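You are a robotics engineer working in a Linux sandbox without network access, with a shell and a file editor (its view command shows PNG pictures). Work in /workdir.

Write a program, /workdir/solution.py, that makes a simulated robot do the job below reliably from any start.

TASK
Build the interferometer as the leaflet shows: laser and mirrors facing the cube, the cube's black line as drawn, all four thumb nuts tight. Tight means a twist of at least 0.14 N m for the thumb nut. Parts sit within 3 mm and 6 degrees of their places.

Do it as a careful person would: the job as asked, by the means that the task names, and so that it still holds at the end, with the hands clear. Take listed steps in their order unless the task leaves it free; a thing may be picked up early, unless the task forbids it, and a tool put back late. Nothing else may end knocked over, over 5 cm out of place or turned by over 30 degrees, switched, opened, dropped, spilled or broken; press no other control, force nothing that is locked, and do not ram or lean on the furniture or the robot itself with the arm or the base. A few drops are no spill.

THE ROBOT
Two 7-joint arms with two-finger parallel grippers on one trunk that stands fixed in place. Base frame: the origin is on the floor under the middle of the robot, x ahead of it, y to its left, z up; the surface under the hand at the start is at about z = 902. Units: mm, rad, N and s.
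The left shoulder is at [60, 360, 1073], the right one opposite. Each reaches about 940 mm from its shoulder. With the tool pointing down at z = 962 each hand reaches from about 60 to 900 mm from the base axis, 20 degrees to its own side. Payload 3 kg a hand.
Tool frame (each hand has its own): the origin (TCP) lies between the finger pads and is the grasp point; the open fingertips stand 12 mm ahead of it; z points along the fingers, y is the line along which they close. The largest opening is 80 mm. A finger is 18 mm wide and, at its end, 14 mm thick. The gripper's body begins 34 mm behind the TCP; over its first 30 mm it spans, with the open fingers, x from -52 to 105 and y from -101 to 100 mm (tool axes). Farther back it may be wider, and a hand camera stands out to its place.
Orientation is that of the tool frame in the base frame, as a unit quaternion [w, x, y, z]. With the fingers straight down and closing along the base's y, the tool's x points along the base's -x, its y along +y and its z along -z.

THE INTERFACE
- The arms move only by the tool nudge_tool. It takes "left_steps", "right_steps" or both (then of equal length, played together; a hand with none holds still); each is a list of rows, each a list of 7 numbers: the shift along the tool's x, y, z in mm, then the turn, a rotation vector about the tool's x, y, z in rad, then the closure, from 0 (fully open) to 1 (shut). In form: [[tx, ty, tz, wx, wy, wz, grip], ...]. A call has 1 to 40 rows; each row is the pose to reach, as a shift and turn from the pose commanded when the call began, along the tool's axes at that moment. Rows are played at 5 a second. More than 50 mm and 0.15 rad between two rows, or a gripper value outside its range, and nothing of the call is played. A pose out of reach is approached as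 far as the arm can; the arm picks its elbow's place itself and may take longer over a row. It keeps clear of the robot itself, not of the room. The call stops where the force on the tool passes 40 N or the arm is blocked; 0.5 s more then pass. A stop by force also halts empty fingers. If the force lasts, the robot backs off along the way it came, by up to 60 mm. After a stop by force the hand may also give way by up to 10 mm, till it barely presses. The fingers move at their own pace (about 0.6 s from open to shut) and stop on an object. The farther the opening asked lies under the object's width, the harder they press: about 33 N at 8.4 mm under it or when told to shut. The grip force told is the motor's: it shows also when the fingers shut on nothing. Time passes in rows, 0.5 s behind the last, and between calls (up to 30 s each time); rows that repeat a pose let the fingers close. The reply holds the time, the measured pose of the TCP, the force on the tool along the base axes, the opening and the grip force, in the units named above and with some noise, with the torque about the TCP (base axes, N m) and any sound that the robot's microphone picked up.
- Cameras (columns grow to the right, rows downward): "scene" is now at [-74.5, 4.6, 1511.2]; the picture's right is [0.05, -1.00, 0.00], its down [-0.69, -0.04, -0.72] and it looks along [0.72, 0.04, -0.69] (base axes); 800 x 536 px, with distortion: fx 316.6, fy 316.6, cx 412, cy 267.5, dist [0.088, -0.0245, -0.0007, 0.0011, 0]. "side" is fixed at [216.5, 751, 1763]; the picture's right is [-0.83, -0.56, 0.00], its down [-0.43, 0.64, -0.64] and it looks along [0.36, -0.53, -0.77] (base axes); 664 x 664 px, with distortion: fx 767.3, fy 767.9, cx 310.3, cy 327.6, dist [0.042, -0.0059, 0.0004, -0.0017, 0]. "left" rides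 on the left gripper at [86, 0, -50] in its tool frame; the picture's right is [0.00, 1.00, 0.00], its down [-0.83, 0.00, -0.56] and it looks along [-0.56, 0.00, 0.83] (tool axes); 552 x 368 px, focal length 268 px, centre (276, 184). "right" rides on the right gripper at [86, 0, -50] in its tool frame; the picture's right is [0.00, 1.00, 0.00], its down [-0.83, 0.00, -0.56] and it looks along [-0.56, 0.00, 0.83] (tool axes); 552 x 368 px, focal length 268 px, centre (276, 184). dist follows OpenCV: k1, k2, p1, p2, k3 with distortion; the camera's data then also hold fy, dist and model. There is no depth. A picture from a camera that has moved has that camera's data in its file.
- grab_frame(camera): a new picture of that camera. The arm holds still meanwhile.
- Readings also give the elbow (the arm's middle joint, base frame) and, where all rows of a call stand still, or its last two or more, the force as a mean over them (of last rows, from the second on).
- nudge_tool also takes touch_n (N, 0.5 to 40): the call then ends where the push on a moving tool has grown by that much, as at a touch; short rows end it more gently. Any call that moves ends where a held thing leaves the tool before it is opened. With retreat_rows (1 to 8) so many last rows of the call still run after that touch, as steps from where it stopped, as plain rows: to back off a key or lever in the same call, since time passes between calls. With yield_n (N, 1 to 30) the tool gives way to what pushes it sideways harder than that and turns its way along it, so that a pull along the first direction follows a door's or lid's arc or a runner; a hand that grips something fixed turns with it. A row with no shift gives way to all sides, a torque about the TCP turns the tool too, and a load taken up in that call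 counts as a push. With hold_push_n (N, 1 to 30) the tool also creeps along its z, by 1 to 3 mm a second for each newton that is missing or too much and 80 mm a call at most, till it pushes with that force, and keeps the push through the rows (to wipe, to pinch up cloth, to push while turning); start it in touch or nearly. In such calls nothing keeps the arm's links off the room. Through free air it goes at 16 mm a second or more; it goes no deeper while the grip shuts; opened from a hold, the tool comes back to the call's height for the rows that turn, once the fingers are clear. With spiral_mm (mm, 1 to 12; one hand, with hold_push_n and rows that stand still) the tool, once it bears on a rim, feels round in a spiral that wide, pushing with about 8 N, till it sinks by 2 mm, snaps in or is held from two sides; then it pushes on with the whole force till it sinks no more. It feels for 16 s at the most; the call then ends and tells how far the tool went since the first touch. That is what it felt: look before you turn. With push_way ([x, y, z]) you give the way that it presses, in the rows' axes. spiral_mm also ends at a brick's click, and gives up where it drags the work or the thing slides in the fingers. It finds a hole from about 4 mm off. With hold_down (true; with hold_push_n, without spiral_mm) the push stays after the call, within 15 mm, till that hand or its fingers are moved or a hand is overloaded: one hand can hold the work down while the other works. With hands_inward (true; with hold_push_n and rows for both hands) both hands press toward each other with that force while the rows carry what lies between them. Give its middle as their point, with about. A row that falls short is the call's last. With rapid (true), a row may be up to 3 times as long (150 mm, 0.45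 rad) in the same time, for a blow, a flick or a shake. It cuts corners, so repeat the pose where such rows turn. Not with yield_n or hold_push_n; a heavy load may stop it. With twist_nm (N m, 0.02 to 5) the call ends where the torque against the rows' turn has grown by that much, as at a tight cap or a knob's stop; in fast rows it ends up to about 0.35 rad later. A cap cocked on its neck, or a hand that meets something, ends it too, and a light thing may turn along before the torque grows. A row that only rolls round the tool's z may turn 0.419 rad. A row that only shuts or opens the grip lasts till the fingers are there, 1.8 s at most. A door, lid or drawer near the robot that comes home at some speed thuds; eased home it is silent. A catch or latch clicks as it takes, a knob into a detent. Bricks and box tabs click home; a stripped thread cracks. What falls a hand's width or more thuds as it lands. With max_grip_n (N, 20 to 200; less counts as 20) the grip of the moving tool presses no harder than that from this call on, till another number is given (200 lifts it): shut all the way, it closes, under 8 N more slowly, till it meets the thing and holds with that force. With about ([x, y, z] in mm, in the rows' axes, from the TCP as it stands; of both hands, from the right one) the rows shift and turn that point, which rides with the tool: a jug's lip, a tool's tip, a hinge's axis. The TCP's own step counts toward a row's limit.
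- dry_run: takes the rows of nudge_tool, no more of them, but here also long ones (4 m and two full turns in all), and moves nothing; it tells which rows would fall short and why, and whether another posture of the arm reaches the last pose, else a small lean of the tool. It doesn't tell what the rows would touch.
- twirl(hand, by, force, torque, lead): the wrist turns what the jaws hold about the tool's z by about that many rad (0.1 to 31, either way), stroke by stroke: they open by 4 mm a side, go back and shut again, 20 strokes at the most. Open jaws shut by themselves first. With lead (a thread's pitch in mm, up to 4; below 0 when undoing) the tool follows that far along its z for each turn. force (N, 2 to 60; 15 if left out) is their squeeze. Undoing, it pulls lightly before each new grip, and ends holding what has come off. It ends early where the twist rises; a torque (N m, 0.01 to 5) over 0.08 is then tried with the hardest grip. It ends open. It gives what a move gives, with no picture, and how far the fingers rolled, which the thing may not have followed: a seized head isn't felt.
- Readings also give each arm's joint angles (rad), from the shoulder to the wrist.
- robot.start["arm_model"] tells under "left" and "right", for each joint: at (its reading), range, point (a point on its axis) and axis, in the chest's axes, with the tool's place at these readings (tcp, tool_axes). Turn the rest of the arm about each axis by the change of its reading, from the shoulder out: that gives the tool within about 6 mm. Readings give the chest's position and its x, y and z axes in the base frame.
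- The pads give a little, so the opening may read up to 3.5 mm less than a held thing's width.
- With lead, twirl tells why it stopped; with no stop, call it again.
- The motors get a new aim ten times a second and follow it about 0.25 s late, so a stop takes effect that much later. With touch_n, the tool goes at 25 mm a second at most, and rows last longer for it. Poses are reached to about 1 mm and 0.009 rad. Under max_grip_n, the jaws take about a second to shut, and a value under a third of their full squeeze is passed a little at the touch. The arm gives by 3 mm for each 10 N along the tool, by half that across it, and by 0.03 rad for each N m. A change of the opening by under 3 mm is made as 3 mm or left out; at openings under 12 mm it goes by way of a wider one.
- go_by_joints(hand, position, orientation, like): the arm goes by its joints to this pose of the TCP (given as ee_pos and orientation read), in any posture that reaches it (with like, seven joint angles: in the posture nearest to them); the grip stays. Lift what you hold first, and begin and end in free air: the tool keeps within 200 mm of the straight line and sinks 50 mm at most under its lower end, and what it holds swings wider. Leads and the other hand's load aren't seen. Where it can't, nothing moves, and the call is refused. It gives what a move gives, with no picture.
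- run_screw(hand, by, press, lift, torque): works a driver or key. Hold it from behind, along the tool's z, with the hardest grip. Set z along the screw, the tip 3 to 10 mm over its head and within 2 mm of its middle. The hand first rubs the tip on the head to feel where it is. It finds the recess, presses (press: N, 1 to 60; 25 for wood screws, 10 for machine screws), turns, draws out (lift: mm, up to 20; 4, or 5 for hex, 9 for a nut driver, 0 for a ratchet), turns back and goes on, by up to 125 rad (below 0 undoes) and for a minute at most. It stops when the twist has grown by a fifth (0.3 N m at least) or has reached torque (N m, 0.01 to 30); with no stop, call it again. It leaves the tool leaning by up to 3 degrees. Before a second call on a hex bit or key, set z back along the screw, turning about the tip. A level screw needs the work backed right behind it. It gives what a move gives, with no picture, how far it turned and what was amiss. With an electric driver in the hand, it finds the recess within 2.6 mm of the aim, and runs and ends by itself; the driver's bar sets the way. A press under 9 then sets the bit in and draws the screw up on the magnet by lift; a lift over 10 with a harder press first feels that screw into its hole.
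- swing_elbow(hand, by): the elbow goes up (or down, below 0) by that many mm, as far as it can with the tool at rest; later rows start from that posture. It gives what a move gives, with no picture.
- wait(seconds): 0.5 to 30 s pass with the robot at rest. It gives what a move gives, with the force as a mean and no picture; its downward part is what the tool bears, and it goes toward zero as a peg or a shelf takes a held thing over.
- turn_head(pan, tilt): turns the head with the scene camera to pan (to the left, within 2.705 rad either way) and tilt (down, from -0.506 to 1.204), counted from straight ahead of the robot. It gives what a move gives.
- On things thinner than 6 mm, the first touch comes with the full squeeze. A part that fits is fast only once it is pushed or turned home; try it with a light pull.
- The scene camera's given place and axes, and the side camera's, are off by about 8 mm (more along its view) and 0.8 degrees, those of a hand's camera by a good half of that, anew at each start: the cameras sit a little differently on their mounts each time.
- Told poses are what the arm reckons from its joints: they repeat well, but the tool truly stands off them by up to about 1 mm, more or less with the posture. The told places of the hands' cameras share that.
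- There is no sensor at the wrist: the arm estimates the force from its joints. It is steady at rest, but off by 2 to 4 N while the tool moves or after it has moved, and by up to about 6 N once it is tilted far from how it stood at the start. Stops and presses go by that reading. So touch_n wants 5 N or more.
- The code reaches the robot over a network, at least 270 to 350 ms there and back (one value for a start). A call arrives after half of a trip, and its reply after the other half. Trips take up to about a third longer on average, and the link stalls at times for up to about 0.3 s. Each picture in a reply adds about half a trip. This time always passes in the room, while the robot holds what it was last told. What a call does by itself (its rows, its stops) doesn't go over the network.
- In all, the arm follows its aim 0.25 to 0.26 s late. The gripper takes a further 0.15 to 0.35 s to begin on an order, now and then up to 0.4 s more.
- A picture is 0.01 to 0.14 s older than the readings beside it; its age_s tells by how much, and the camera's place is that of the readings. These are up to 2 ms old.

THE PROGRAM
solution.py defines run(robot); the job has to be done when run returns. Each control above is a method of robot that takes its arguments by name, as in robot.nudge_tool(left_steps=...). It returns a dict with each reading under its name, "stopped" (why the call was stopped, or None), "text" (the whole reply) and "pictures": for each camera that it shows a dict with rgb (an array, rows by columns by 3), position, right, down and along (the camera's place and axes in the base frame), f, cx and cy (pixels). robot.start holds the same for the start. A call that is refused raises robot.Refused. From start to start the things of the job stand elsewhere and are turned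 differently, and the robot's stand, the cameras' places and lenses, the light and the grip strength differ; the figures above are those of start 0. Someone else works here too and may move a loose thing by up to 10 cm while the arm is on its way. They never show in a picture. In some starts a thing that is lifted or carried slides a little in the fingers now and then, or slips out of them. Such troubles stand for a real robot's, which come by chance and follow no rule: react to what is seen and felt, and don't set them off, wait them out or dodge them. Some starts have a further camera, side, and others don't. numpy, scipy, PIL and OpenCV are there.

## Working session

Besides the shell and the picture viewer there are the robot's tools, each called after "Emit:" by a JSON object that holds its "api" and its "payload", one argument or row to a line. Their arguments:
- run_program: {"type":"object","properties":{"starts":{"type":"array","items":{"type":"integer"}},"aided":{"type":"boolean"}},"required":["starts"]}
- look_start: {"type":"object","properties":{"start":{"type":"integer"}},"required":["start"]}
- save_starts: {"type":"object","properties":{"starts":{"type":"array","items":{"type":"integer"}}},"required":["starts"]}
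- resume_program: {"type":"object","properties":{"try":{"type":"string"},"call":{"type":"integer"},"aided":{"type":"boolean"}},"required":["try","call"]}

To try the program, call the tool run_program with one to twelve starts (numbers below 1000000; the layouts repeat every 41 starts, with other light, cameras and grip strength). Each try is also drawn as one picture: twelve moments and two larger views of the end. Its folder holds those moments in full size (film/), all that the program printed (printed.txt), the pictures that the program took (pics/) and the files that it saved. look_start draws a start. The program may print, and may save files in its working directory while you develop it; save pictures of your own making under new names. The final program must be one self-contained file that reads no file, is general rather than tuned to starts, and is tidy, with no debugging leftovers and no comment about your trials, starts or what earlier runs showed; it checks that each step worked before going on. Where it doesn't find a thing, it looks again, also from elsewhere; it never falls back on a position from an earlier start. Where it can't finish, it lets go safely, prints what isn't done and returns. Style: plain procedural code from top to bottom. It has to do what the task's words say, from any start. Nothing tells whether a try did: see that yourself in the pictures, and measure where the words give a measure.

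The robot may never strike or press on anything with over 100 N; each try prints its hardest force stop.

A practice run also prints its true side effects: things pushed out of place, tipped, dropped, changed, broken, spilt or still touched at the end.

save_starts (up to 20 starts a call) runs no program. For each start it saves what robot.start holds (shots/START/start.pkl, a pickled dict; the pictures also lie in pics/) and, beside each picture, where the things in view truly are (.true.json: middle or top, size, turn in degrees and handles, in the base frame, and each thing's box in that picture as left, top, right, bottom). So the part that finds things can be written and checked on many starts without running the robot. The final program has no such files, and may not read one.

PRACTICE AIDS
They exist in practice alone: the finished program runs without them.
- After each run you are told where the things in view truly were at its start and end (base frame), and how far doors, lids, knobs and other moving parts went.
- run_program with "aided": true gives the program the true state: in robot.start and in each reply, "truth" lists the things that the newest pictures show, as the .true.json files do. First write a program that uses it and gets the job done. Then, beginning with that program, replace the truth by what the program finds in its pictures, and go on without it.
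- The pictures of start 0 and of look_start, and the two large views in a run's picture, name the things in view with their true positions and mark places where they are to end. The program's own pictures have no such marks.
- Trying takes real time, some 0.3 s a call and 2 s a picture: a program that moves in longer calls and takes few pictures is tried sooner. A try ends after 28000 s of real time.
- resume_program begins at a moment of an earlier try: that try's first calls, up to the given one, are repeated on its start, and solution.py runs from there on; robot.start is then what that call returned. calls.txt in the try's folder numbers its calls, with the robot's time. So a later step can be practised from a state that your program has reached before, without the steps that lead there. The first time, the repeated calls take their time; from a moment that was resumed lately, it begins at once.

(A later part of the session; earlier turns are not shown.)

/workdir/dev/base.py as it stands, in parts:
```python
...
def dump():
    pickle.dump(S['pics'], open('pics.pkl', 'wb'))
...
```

View /workdir/v/a.png

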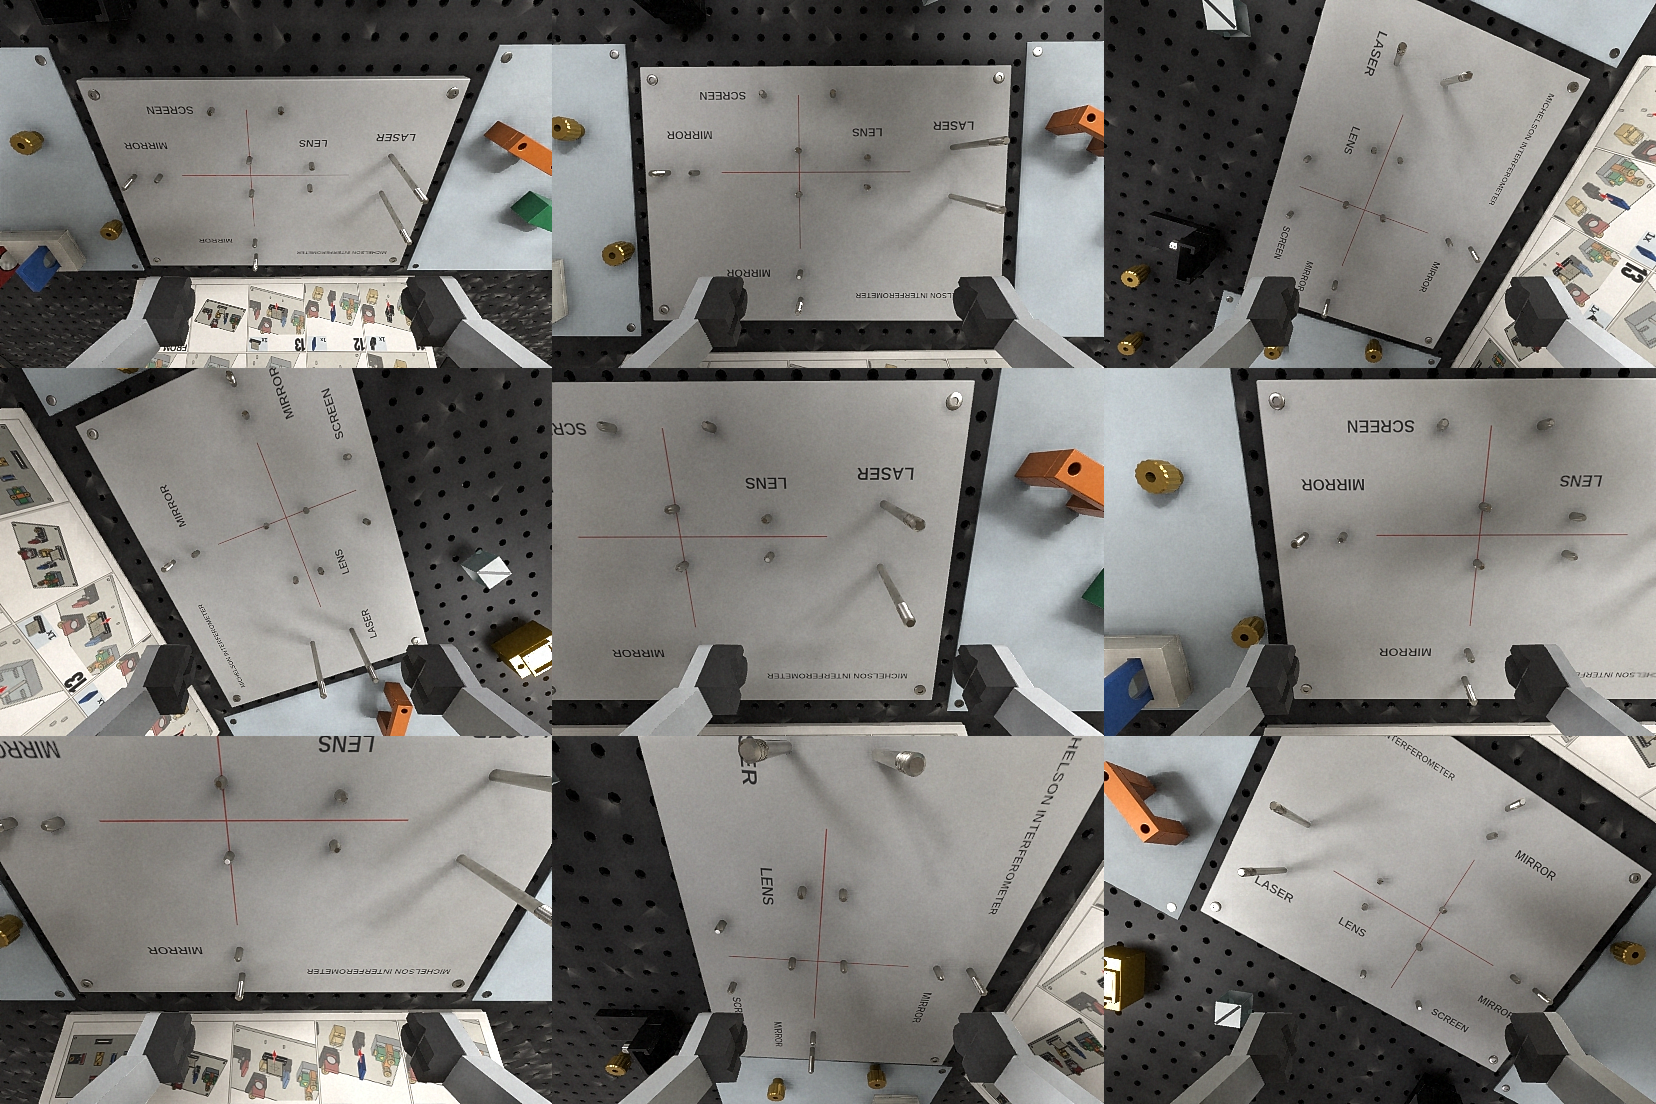

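```bash
cd /workdir; cat > dev/mont.py <<'EOF'
import pickle, numpy as np, cv2, sys
def mont(ims, cols, out):
    while len(ims)%cols: ims.append(np.zeros_like(ims[0]))
    cv2.imwrite(out, np.vstack([np.hstack(ims[i:i+cols]) for i in range(0,len(ims),cols)]))
def crop(p, half=100, z=2.4, gam=1., c=(276,184)):
    im=cv2.getRectSubPix(np.ascontiguousarray(p['rgb'][...,::-1]),(2*half,2*half),(float(c[0]),float(c[1])))
    im=(255*(im/255.)**gam).astype(np.uint8)
    return cv2.resize(im[::-1,::-1],None,fx=z,fy=z,interpolation=cv2.INTER_CUBIC)
EOF
python3 - <<'EOF'
import sys; sys.path.insert(0,'dev')
from mont import *
P=pickle.load(open('runs/005_start0/pics.pkl','rb'))
mont([crop(P[i],100,1.9,.5) for i in list(range(9,14))+list(range(52,62))],5,'v/a.png')
mont([crop(P[i],100,1.6,.8) for i in list(range(14,33))+[32]+list(range(33,43))],5,'v/b.png')
mont([crop(P[i],100,1.9,.8) for i in list(range(62,75))],4,'v/c.png')
EOF
```

```text
(no output)
```

View /workdir/v/a.png

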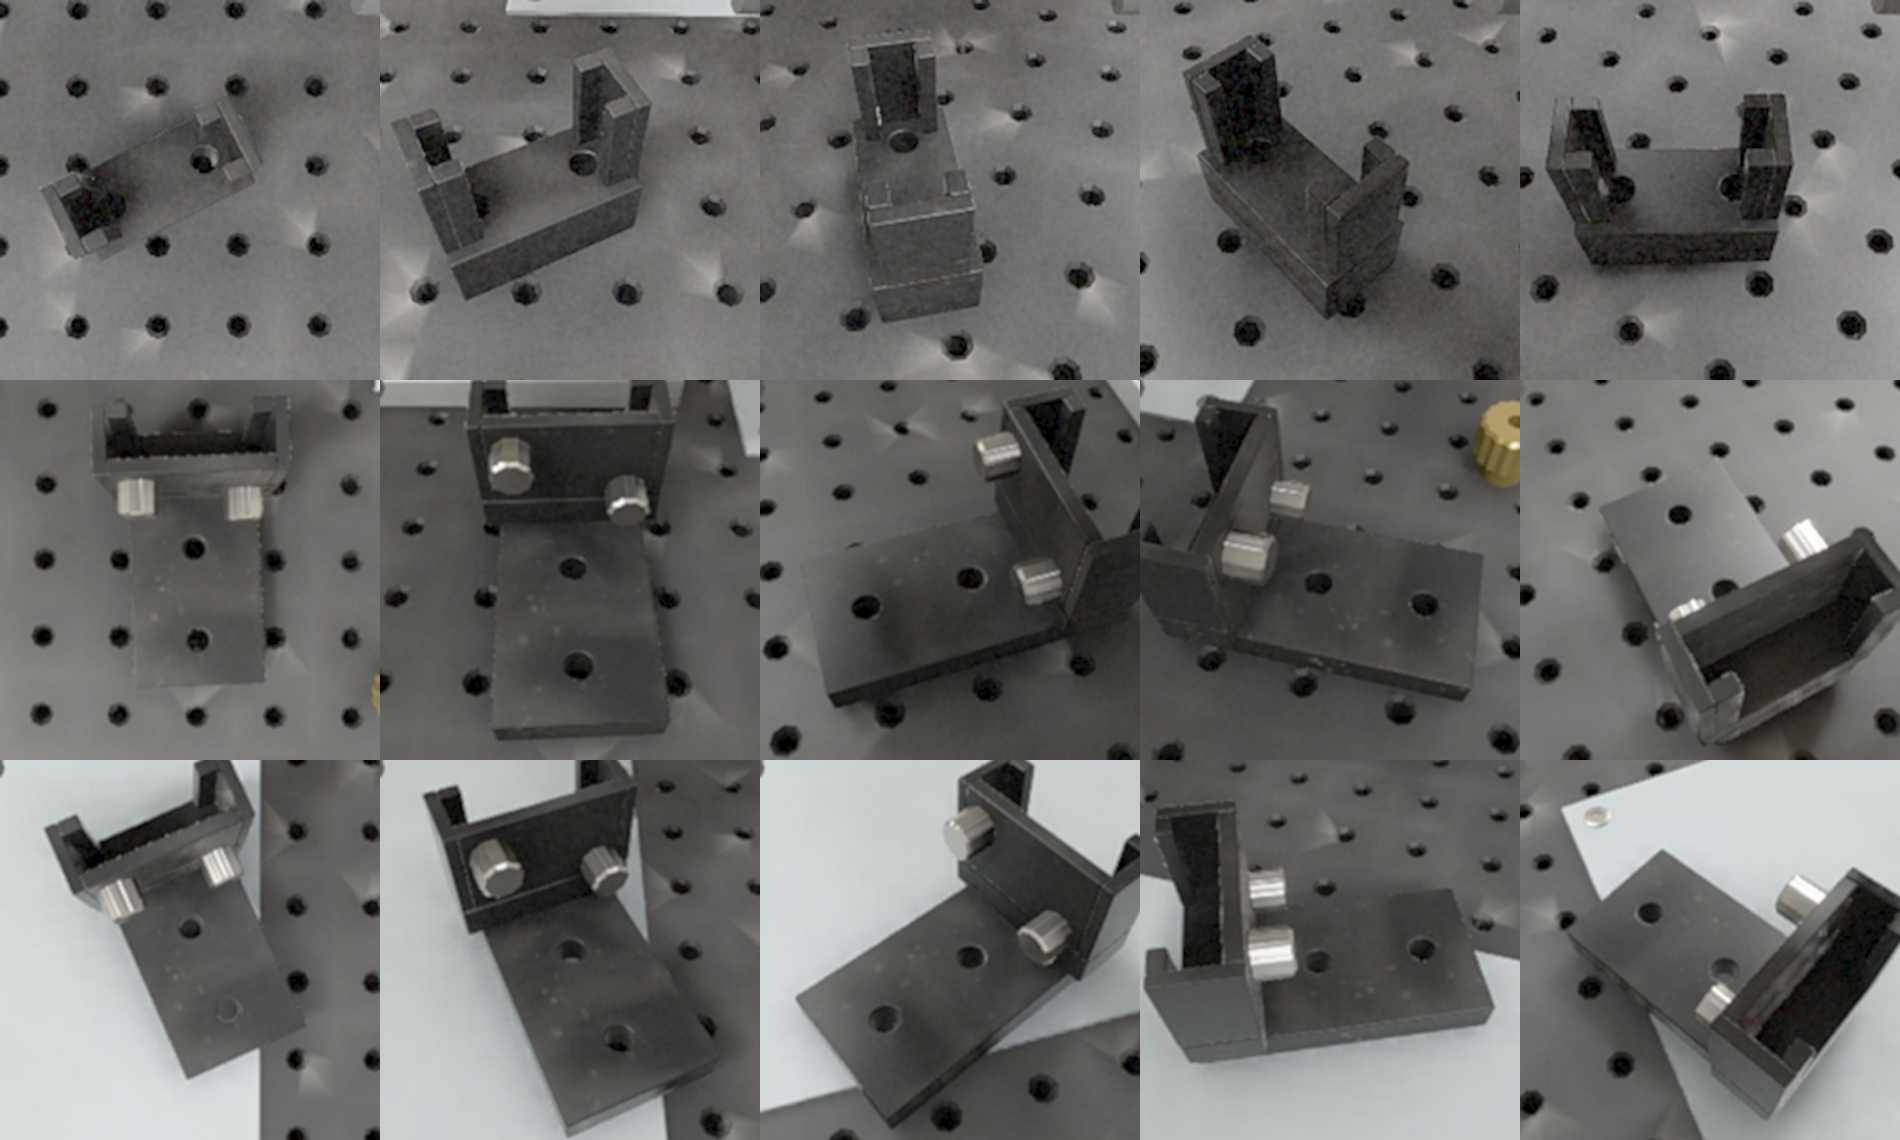

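View /workdir/v/b.png

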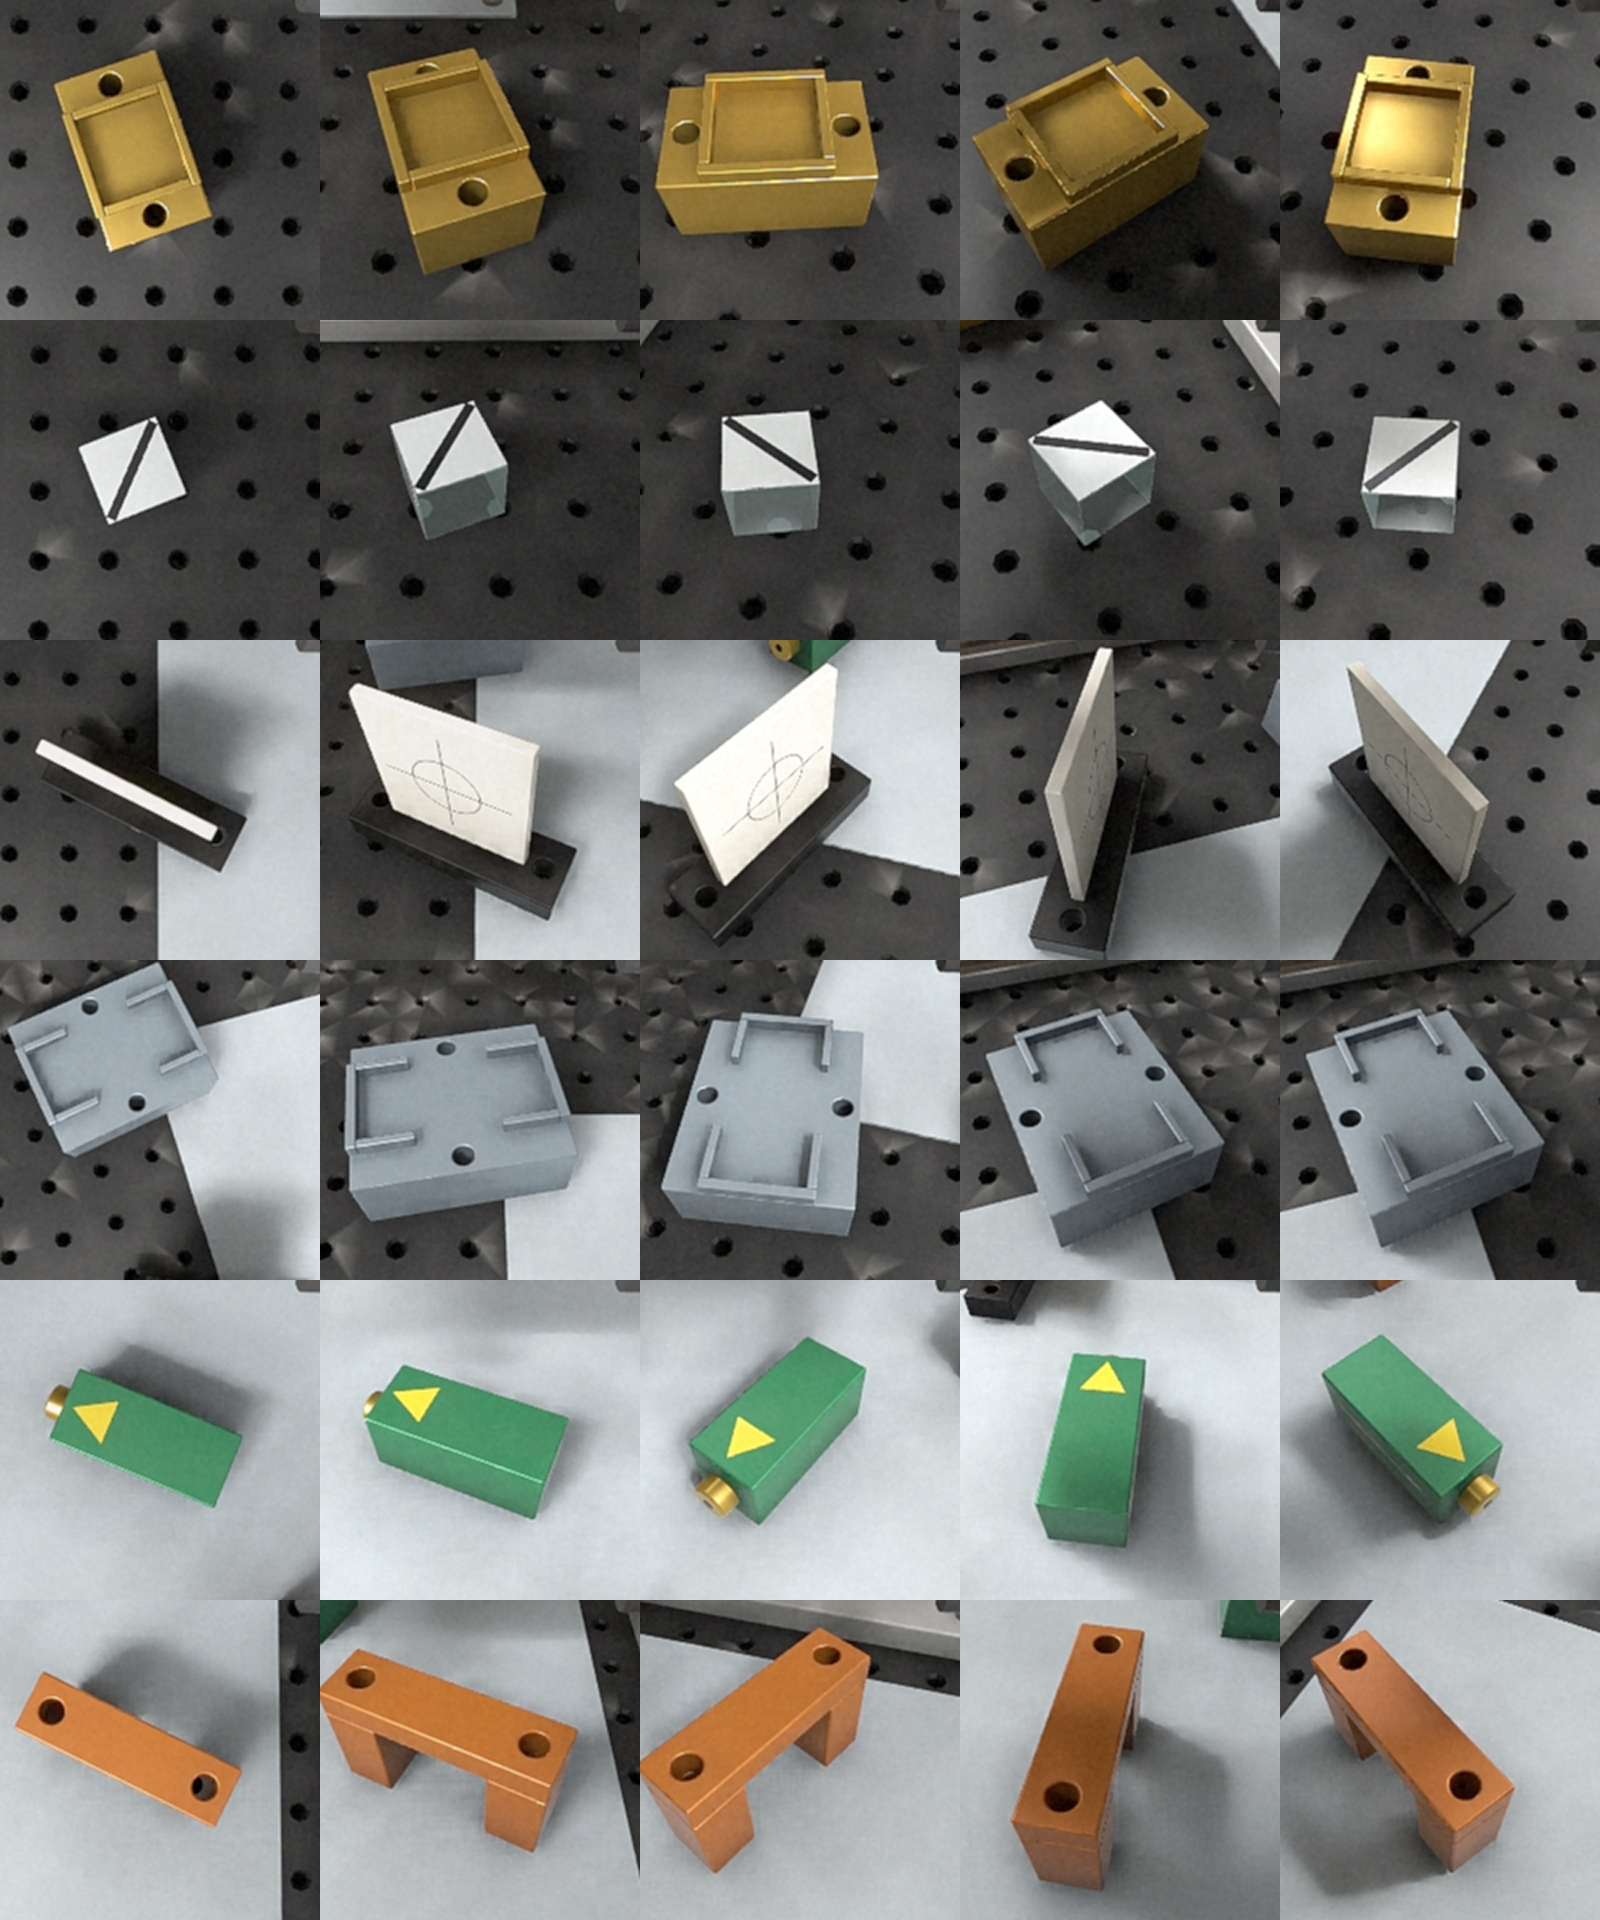

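View /workdir/v/c.png

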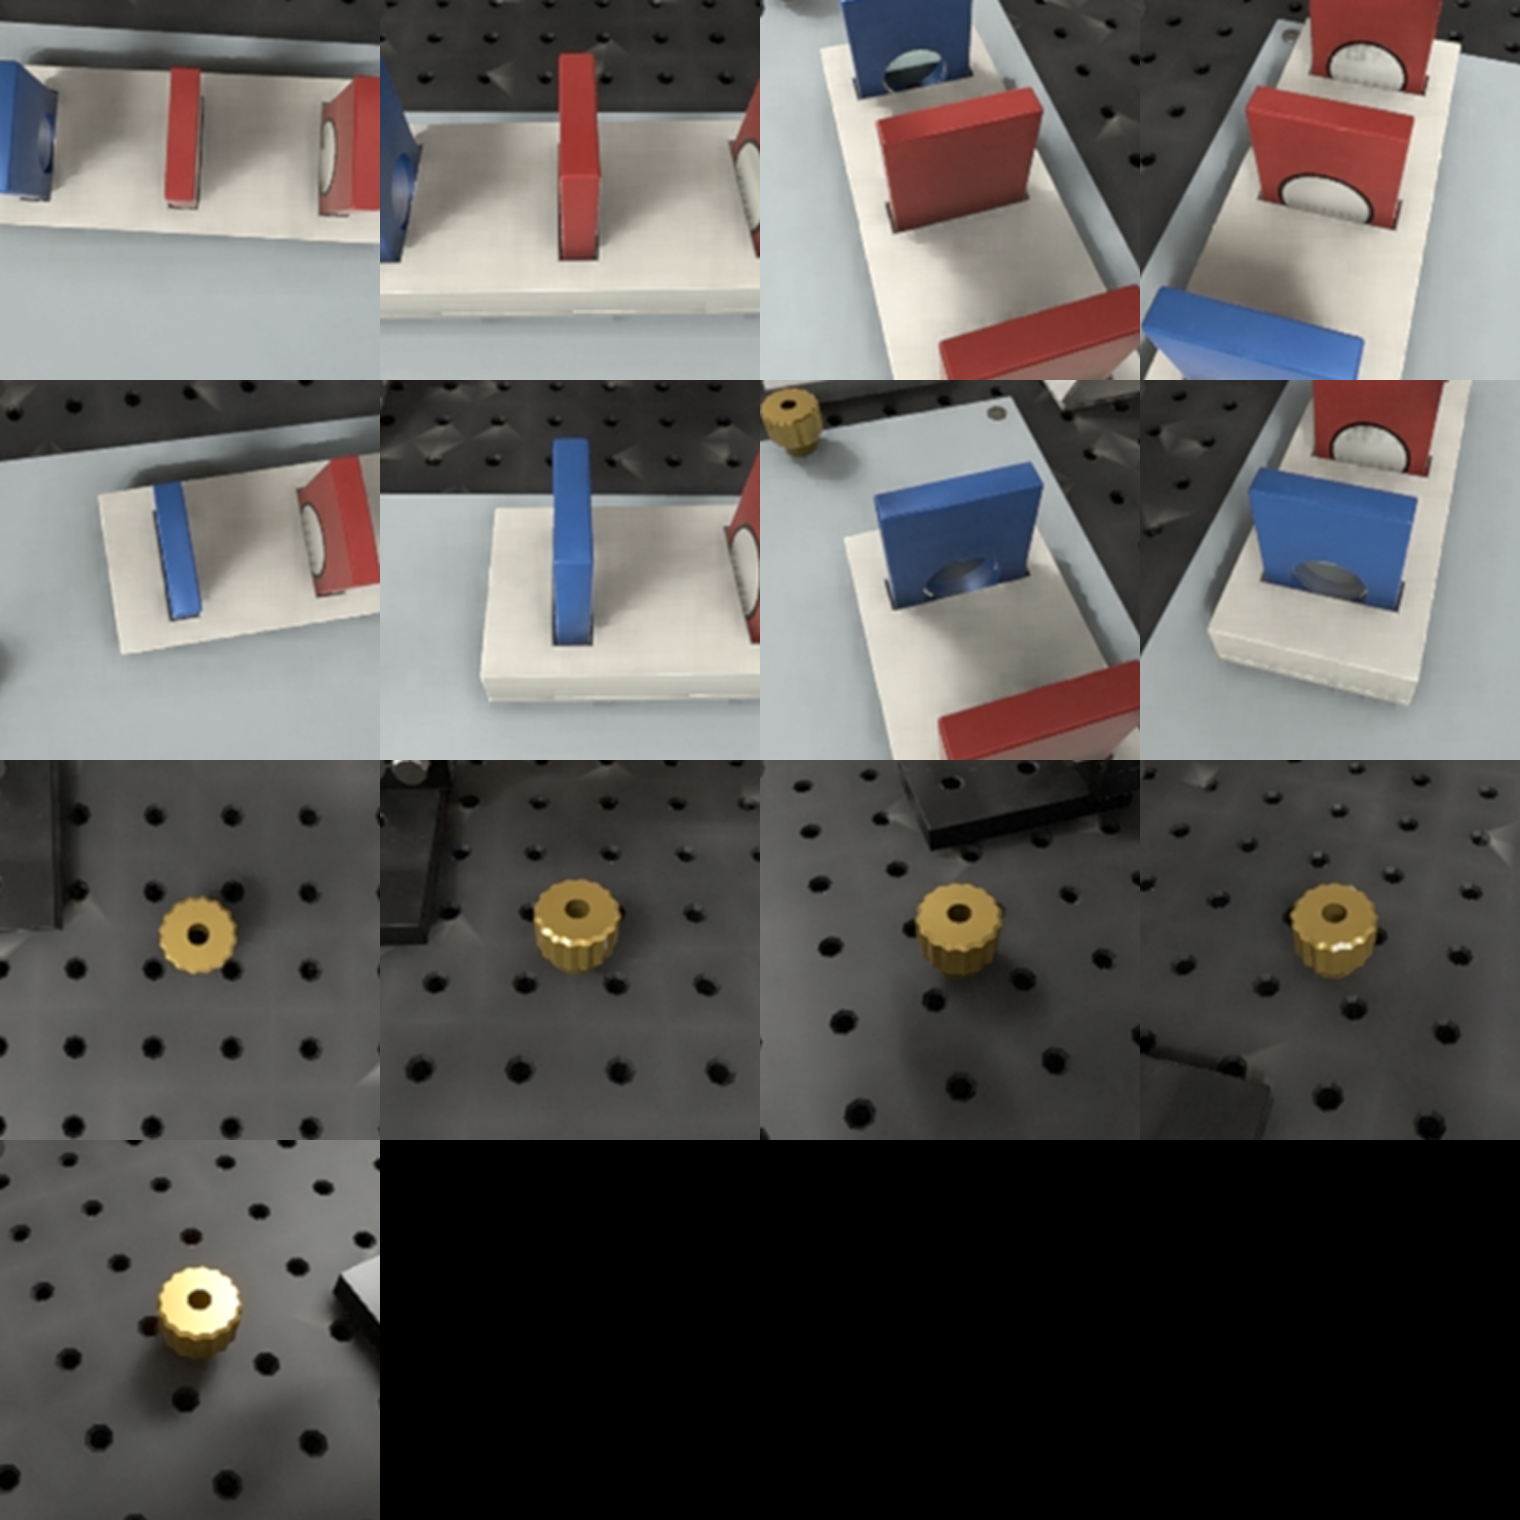

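```bash
cd /workdir; python3 - <<'EOF'
import pickle, numpy as np
from scipy.spatial.transform import Rotation as Rot
np.set_printoptions(precision=4,suppress=True,linewidth=150)
P=pickle.load(open('runs/005_start0/pics.pkl','rb'))
for p in P[:9:2]+P[20:40:7]+P[43:52:2]+P[60::7]:
    C=np.array([p['right'],p['down'],p['along']]).T
    print(p['cam'],p['R'].T@(p['position']-p['tcp']), (p['R'].T@C).T.ravel()[[0,2,6,7,8]], p['age_s'])
print(type(P[0]['position']),P[0]['position'],P[0]['right'])
for s in range(8):
    d=pickle.load(open(f'shots/{s}/start.pkl','rb'))
    for h in ('left','right'):
        p=d['pictures'][h]
        print(s,h,np.array(p['position'])-d[h+'_ee_pos'],p['right'],p['along'],p['f'],p['cx'],p['cy'])
import cv2
ims=[]
for s in range(12):
    d=pickle.load(open(f'shots/{s}/start.pkl','rb'))
    ims.append(d['pictures']['left' if s%2 else 'right']['rgb'][...,::-1])
cv2.imwrite('v/a.png', np.vstack([np.hstack(ims[i*3:i*3+3]) for i in range(4)]))
EOF
```

```text
left [ 86.6  -0.9 -50.7] [-0.0011 -0.0014 -0.5614  0.0006  0.8275] 0.036
left [ 85.838   -0.6307 -50.8179] [-0.0004  0.0016 -0.5609 -0.0015  0.8278] 0.02
left [ 86.5997  -0.818  -50.5996] [-0.0015 -0.0006 -0.5611 -0.0004  0.8278] 0.044
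left [ 86.5015  -0.728  -50.4985] [-0.0016 -0.0016 -0.5609  0.0004  0.8279] 0.028
left [ 85.5912   0.2867 -51.4502] [-0.0017  0.0021 -0.5626 -0.0028  0.8268] 0.029
left [ 86.5966  -0.6966 -50.8256] [-0.0004 -0.002  -0.5598  0.0014  0.8286] 0.032
left [ 86.999    0.3147 -50.8283] [-0.002  -0.0018 -0.5634  0.0003  0.8262] 0.025
left [ 86.501   -1.0567 -50.8134] [-0.0016 -0.0019 -0.5604  0.0006  0.8282] 0.026
right [ 85.5   0.2 -50.6] [-0.0008 -0.0015 -0.5613  0.0008  0.8276] 0.025
right [ 85.7833  -0.4124 -50.8346] [-0.0014 -0.0028 -0.5628  0.0014  0.8265] 0.017
right [ 85.7328   0.0279 -51.0048] [ 0.0003 -0.0009 -0.5609  0.0009  0.8279] 0.021
right [ 85.2991   0.4118 -51.    ] [-0.0006 -0.0009 -0.561   0.0004  0.8278] 0.043
right [ 86.7631  -0.3525 -50.3582] [-0.0007 -0.0001 -0.5649 -0.0004  0.8251] 0.038
right [ 86.1404   0.8559 -50.6   ] [-0.0027  0.0004 -0.5604 -0.0018  0.8282] 0.035
right [ 85.7977  -0.1    -50.7436] [-0.     -0.0022 -0.5614  0.0018  0.8276] 0.029
right [ 86.8378  -0.2378 -50.9664] [-0.0005  0.0007 -0.563  -0.0009  0.8265] 0.018
<class 'numpy.ndarray'> [ 431.5   -1.  1160. ] [0.0011 1.     0.0014]
0 left [-86.6  -0.7  50.8] [0.0008 1.     0.0018] [ 0.5612  0.0011 -0.8276] 268.0 276.0 184.0
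0 right [-85.6   0.1  50.9] [0.0005 1.     0.0016] [ 0.5616  0.001  -0.8274] 268.0 276.0 184.0
1 left [-85.7   0.9  50.8] [-0.0002  1.     -0.    ] [ 0.5622  0.     -0.827 ] 268.0 276.0 184.0
1 right [-87.1  -0.2  50.9] [-0.0007  1.     -0.0002] [ 0.5618  0.0003 -0.8273] 268.0 276.0 184.0
2 left [-85.2  -0.3  50.5] [0.0012 1.     0.0002] [ 0.5638 -0.0004 -0.8259] 268.0 276.0 184.0
2 right [-86.7   0.4  50.8] [-0.0002  1.      0.0009] [ 0.5632  0.0008 -0.8264] 268.0 276.0 184.0
3 left [-87.3   0.9  50.7] [0.0012 1.     0.0014] [ 0.5596  0.0005 -0.8287] 268.0 276.0 184.0
3 right [-86.   -1.   50.9] [0.0001 1.     0.0015] [ 0.5615  0.0011 -0.8275] 268.0 276.0 184.0
4 left [-85.2  -0.8  51.1] [-0.0017  1.     -0.0001] [ 0.5619  0.0009 -0.8272] 268.0 276.0 184.0
4 right [-86.2   0.9  50.9] [-0.0012  1.      0.0001] [ 0.5622  0.0008 -0.827 ] 268.0 276.0 184.0
5 left [-86.8   1.1  50.7] [0.0006 1.     0.0005] [ 0.5623  0.     -0.8269] 268.0 276.0 184.0
5 right [-86.1  -0.7  51.3] [0.0011 1.     0.002 ] [ 0.5609  0.001  -0.8279] 268.0 276.0 184.0
6 left [-85.1   0.6  51. ] [-0.0003  1.      0.0006] [ 0.5628  0.0006 -0.8266] 268.0 276.0 184.0
6 right [-87.4  -0.1  50.6] [-0.001  1.    -0.001] [ 0.5638 -0.0003 -0.8259] 268.0 276.0 184.0
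7 left [-85.9  -0.9  50.6] [-0.0003  1.     -0.0001] [ 0.5614  0.0001 -0.8276] 268.0 276.0 184.0
7 right [-86.    0.5  51. ] [-0.0006  1.     -0.0004] [ 0.5615  0.     -0.8275] 268.0 276.0 184.0
```

View /workdir/v/a.png

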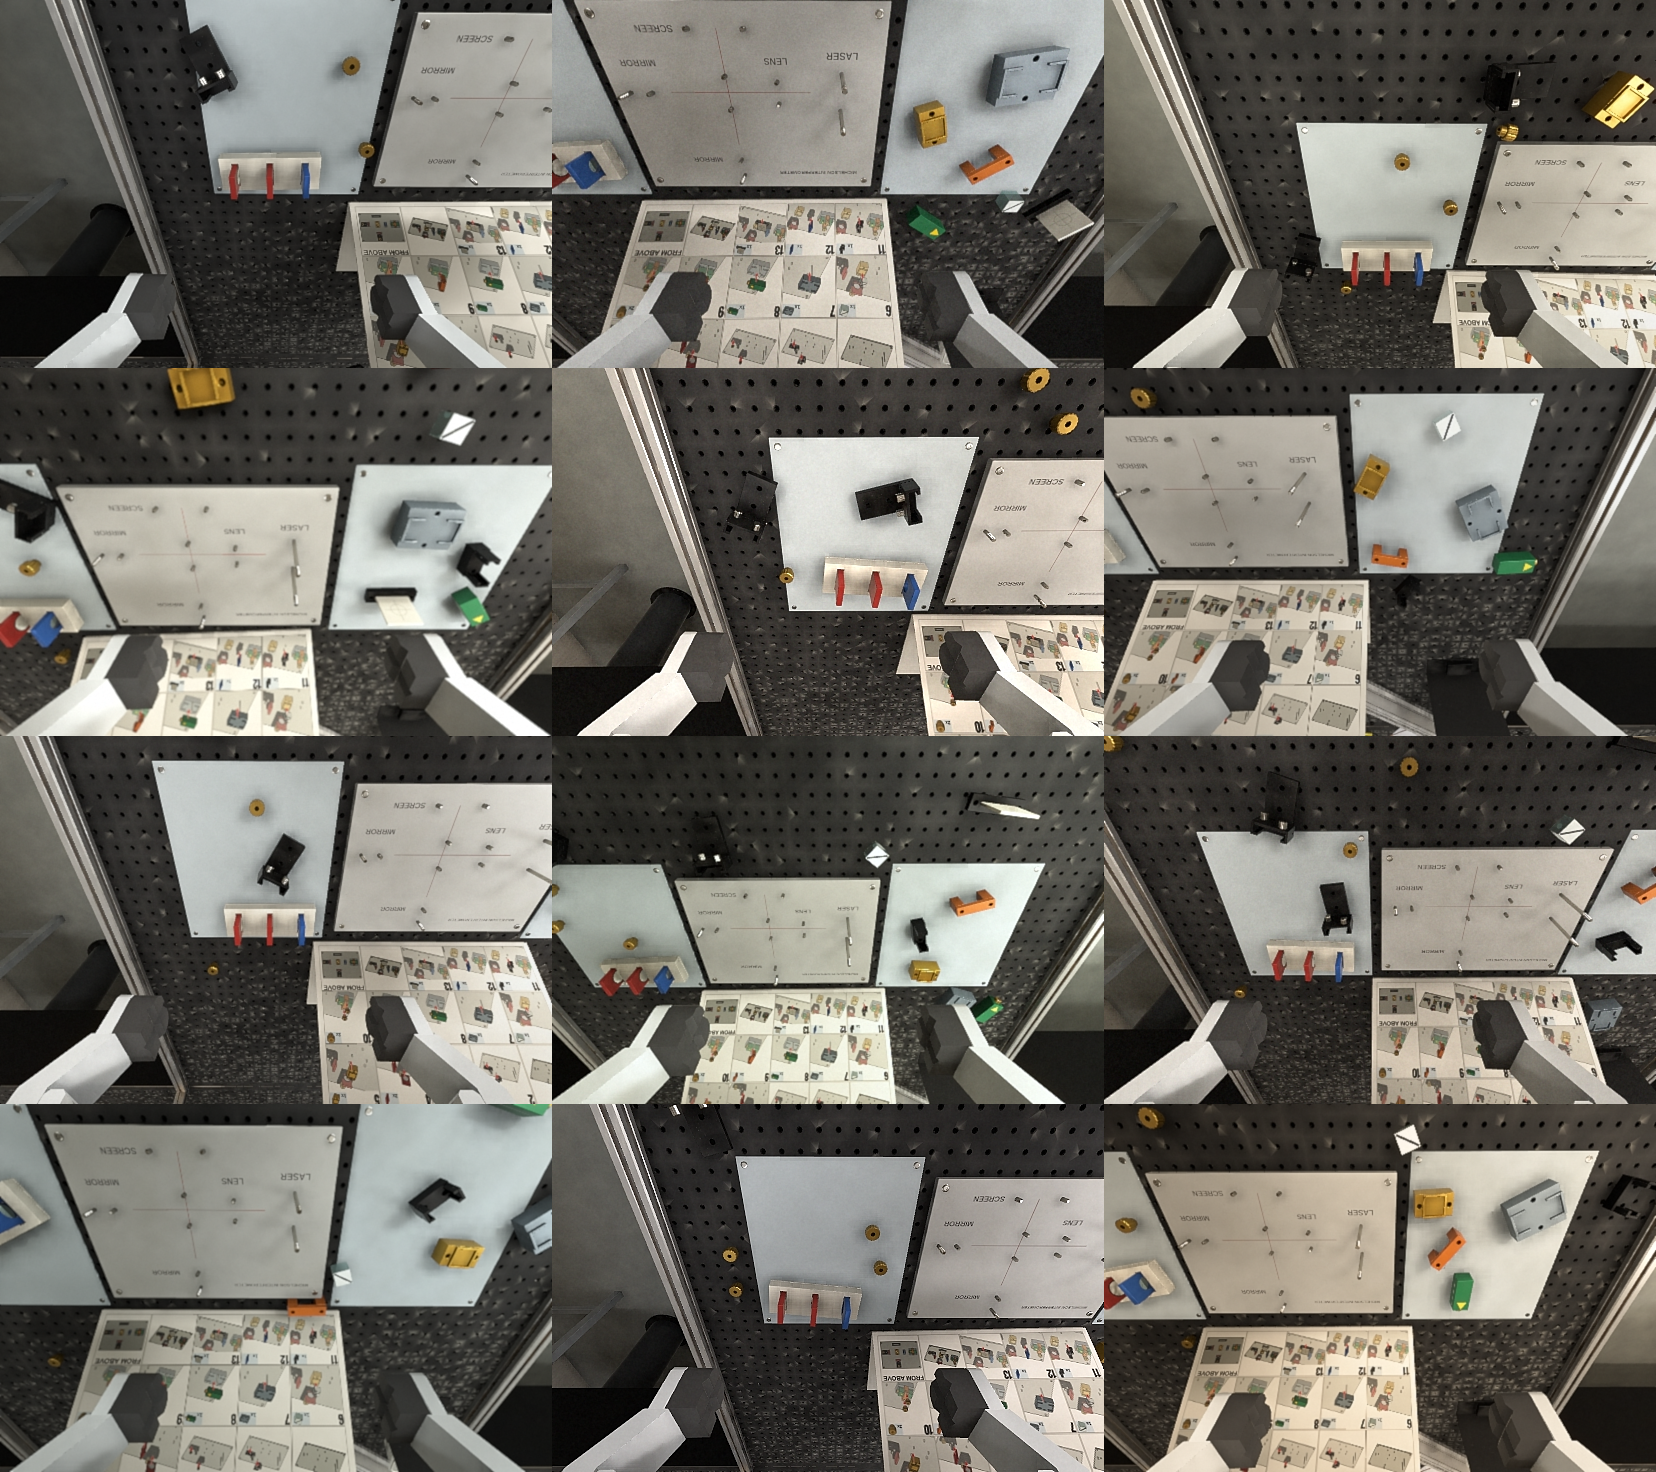

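```bash
cd /workdir; cat > dev/g0.py <<'EOF'
import numpy as np, cv2, pickle
from scipy.spatial.transform import Rotation as Rot
from scipy.optimize import least_squares
np.set_printoptions(precision=3,suppress=True,linewidth=170)
def T(R=np.eye(3), p=(0,0,0)):
    M=np.eye(4); M[:3,:3]=R; M[:3,3]=p; return M
def ex(v):
    return T(cv2.Rodrigues(np.array(v[3:6],float))[0], v[:3])
def lg(M):
    return np.r_[M[:3,3], Rot.from_matrix(M[:3,:3]).as_rotvec()]
def ap(M,P): return P@M[:3,:3].T+M[:3,3]
inv=np.linalg.inv
def told(p):
    R=np.array([p['right'],p['down'],p['along']]).T
    u,_,vt=np.linalg.svd(R); return T(u@vt,p['position'])
def proj(Q,k=(268,275.5,183.5,0)):
    x=Q[...,:2]/Q[...,2:]
    x=x*(1+k[3]*(x**2).sum(-1,keepdims=True))
    return x*k[0]+np.array(k[1:3])
def profiles(img,uv,n,R,tw=2,step=.5):
    s=np.arange(-R,R+1e-6,step); t=np.stack([-n[:,1],n[:,0]],1)
    acc=0
    for k in range(-tw,tw+1):
        g=(uv[:,None]+s[None,:,None]*n[:,None]+k*t[:,None]).astype(np.float32)
        acc=acc+cv2.remap(img,g[...,0],g[...,1],cv2.INTER_CUBIC,borderMode=cv2.BORDER_REPLICATE)
    return s,acc/(2*tw+1)
def peak(s,g):
    i=np.clip(g.argmax(1),1,g.shape[1]-2); r=np.arange(len(g))
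    a,b,c=g[r,i-1],g[r,i],g[r,i+1]
    d=np.clip(.5*(a-c)/np.minimum(a-2*b+c,-1e-9),-1,1)
    return s[i]+d*(s[1]-s[0]),b
EOF
cat > dev/cal0.py <<'EOF'
import sys; sys.path.insert(0,'dev')
from g0 import *
P=pickle.load(open('runs/005_start0/pics.pkl','rb'))
NOM=T(np.array([[0,1,0],[-.827,0,-.5622],[-.5622,0,.827]]).T,(86,0,-50.8))
# plate frame: origin red cross on top face, x ahead, y left
def pts(g):
    x0,x1,y0,y1=g
    L=[((x0,y0),(x1,y0),0,(0,-1)),((x0,y1),(x1,y1),0,(0,1)),((x0,y0),(x0,y1),0,(-1,0)),((x1,y0),(x1,y1),0,(1,0)),((-65,0),(75,0),1,(0,1)),((0,-70),(0,100),1,(1,0))]
    Pp=[];N=[];K=[]
    for a,b,k,n in L:
        f=np.linspace(.03,.97,40)[:,None]
        Pp.append(np.c_[np.array(a)+f*(np.array(b)-a),np.zeros(40)]);N+=[(*n,0)]*40;K+=[k]*40
    return np.vstack(Pp),np.array(N,float),np.array(K)
res={}
for hand,ids in (('left',range(9)),('right',range(43,52))):
  for mode in ('cam','tcp','free'):
    V=[P[i] for i in ids]
    base=[told(p) if mode!='tcp' else T(p['R'],p['tcp'])@NOM for p in V]
    nv=len(V)
    x=np.r_[np.zeros(6),[590,-32,910,0,0,0],[-100,150,-155,205],[268,275.5,183.5,0],np.zeros(6*nv)]
    if res: x[:16]=res['x'][:16]; x[:6]*=(res['hand']==hand)
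    def cams(x): return [b@ex(x[:6])@ex(x[20+6*i:26+6*i]) for i,b in enumerate(base)]
    x0=x.copy()
    for R in (14,10,6,3,2,2):
        Pp,N,K=pts(x[12:16]); obs=[]
        for p,C in zip(V,cams(x)):
            M=inv(C)@ex(x[6:12]); Q=ap(M,Pp); uv=proj(Q,x[16:20]); t=proj(ap(M,Pp+np.cross(N,[0,0,1])*.1),x[16:20])-uv
            n=np.c_[t[:,1],-t[:,0]]; n/=np.linalg.norm(n,axis=1)[:,None]
            n*=np.sign(((proj(ap(M,Pp+N*.1),x[16:20])-uv)*n).sum(1))[:,None]
            cp=inv(M)[:3,3]
            ok=(Q[:,2]>30)&(uv[:,0]>8)&(uv[:,0]<544)&(uv[:,1]>8)&((uv[:,1]<268)|((abs(uv[:,0]-296)<85)&(uv[:,1]<360)))&((K==1)|(((cp-Pp)*N).sum(1)<0))
            im=p['rgb'].astype(np.float32)
            s,pr=profiles(im,uv,n,R+2)
            g=pr.mean(2); e=g[:,2:-6]-g[:,6:-2]; e=g[:,3:-5]-g[:,5:-3]
            red=pr[...,0]-pr[...,1] if R>3 else -pr[...,1]
            rd=red[:,4:-4]-.5*(red[:,:-8]+red[:,8:])
            d,st=peak(s[4:-4],np.where(K[:,None]==1,rd,e))
            ok&=st>np.where(K==1,6,25)
            obs.append((ok,uv+n*d[:,None],n))
        def f(x):
            Pp=pts(x[12:16])[0]
            r=[((proj(ap(inv(C)@ex(x[6:12]),Pp),x[16:20])-o[1])*o[2]).sum(1)[o[0]] for C,o in zip(cams(x),obs)]
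            fr=mode=='free' and R<6
            return np.concatenate(r+[x[:3]/10,x[3:6]/.03,(x[16:20]-[268,275.5,183.5,0])*np.array([1,1,1,10])*(.02 if fr else 100),(x[20:].reshape(-1,6)/([2,2,2,.01,.01,.01] if fr else [.001]*3+[1e-6]*3)).ravel()])
        x=least_squares(f,x,loss='soft_l1',f_scale=max(.2,R/8),x_scale='jac',max_nfev=15).x
    r=f(x)[:-10-6*nv]
    print(hand,mode,len(r),np.median(abs(r))*1.48,x[:3],x[3:6]*1000,x[6:9],x[9:12]*1000,x[12:20])
    if mode=='free': print(x[20:].reshape(-1,6)*[1,1,1,1000,1000,1000])
    res.update(x=x,hand=hand); res[hand,mode]=(x,cams(x))
pickle.dump(res,open('dev/cal0.pkl','wb'))
EOF
time python3 dev/cal0.py
```

```text
left cam 1614 0.18067855276790942 [-7.771 -2.575 -1.315] [ 2.012 -5.022  1.58 ] [584.259 -37.355 912.111] [0.888 1.327 0.633] [ -99.415  149.416 -149.25   199.443  268.     275.5    183.5     -0.   ]
left tcp 1615 0.17999284606032334 [-8.111 -2.92  -0.927] [ 1.916 -4.87   2.255] [585.041 -36.996 911.866] [-1.155 -1.341  0.841] [ -99.417  149.359 -149.201  199.515  268.     275.5    183.5     -0.001]
left free 1615 0.06749969252423418 [-7.874 -2.049 -4.829] [-1.66  -4.809  1.367] [584.166 -37.185 914.659] [1.001 0.531 0.832] [ -98.833  148.614 -148.454  198.405  270.686  275.4    184.23    -0.001]
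[[-0.053 -0.404 -0.257 -2.423  0.574 -0.015]
 [ 0.013  0.14  -0.321  3.135 -0.878 -0.073]
 [-0.209  0.183  0.146  0.462  0.348  0.198]
 [-0.111  0.041  0.021  1.112  0.669 -0.262]
 [-0.268  0.17   0.102  0.811  0.044  0.258]
 [ 0.585 -0.309  0.356 -0.61  -0.256  0.542]
 [ 0.146  0.249  0.039 -0.966  0.026  0.016]
 [-0.236 -0.037 -0.087 -2.784 -0.568 -0.251]
 [ 0.186 -0.194 -0.096  0.749 -0.439 -0.251]]
right cam 1629 0.19401797438568483 [ 1.002 -4.024 -7.922] [-0.284  2.072 -6.25 ] [585.294 -36.701 912.757] [ 0.174 -0.616  0.695] [ -99.648  149.635 -149.457  199.777  268.     275.5    183.5     -0.001]
right tcp 1627 0.19164702235626188 [ 0.81  -3.559 -8.302] [ 1.3    2.647 -4.478] [584.998 -37.193 913.013] [-0.553  0.745 -0.219] [ -99.508  150.05  -149.631  200.027  268.     275.5    183.5     -0.   ]
right free 1629 0.06015174534580977 [ 0.648 -3.952 -8.316] [-0.344  3.109 -4.747] [585.304 -36.718 912.892] [ 1.093 -0.151 -0.532] [ -99.48   149.524 -149.32   199.535  268.626  275.551  183.46    -0.001]
[[-0.021  0.063 -0.18   0.043  0.266  0.623]
 [-0.055  0.221  0.017  0.78  -1.039 -0.996]
 [-0.089 -0.121  0.171  0.657 -0.418 -0.397]
 [ 0.114  0.129  0.017  0.048  0.334  0.102]
 [-0.051  0.045 -0.008 -0.483  0.423  0.208]
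 [ 0.097 -0.575  0.1   -1.601  0.382 -0.263]
 [ 0.092 -0.101 -0.045 -0.296 -0.411  0.097]
 [ 0.072  0.111 -0.145  0.288  0.932  0.382]
 [-0.133 -0.034 -0.029  0.324 -0.167 -0.256]]
real	0m12.194s
user	0m22.126s
sys	0m0.256s
```

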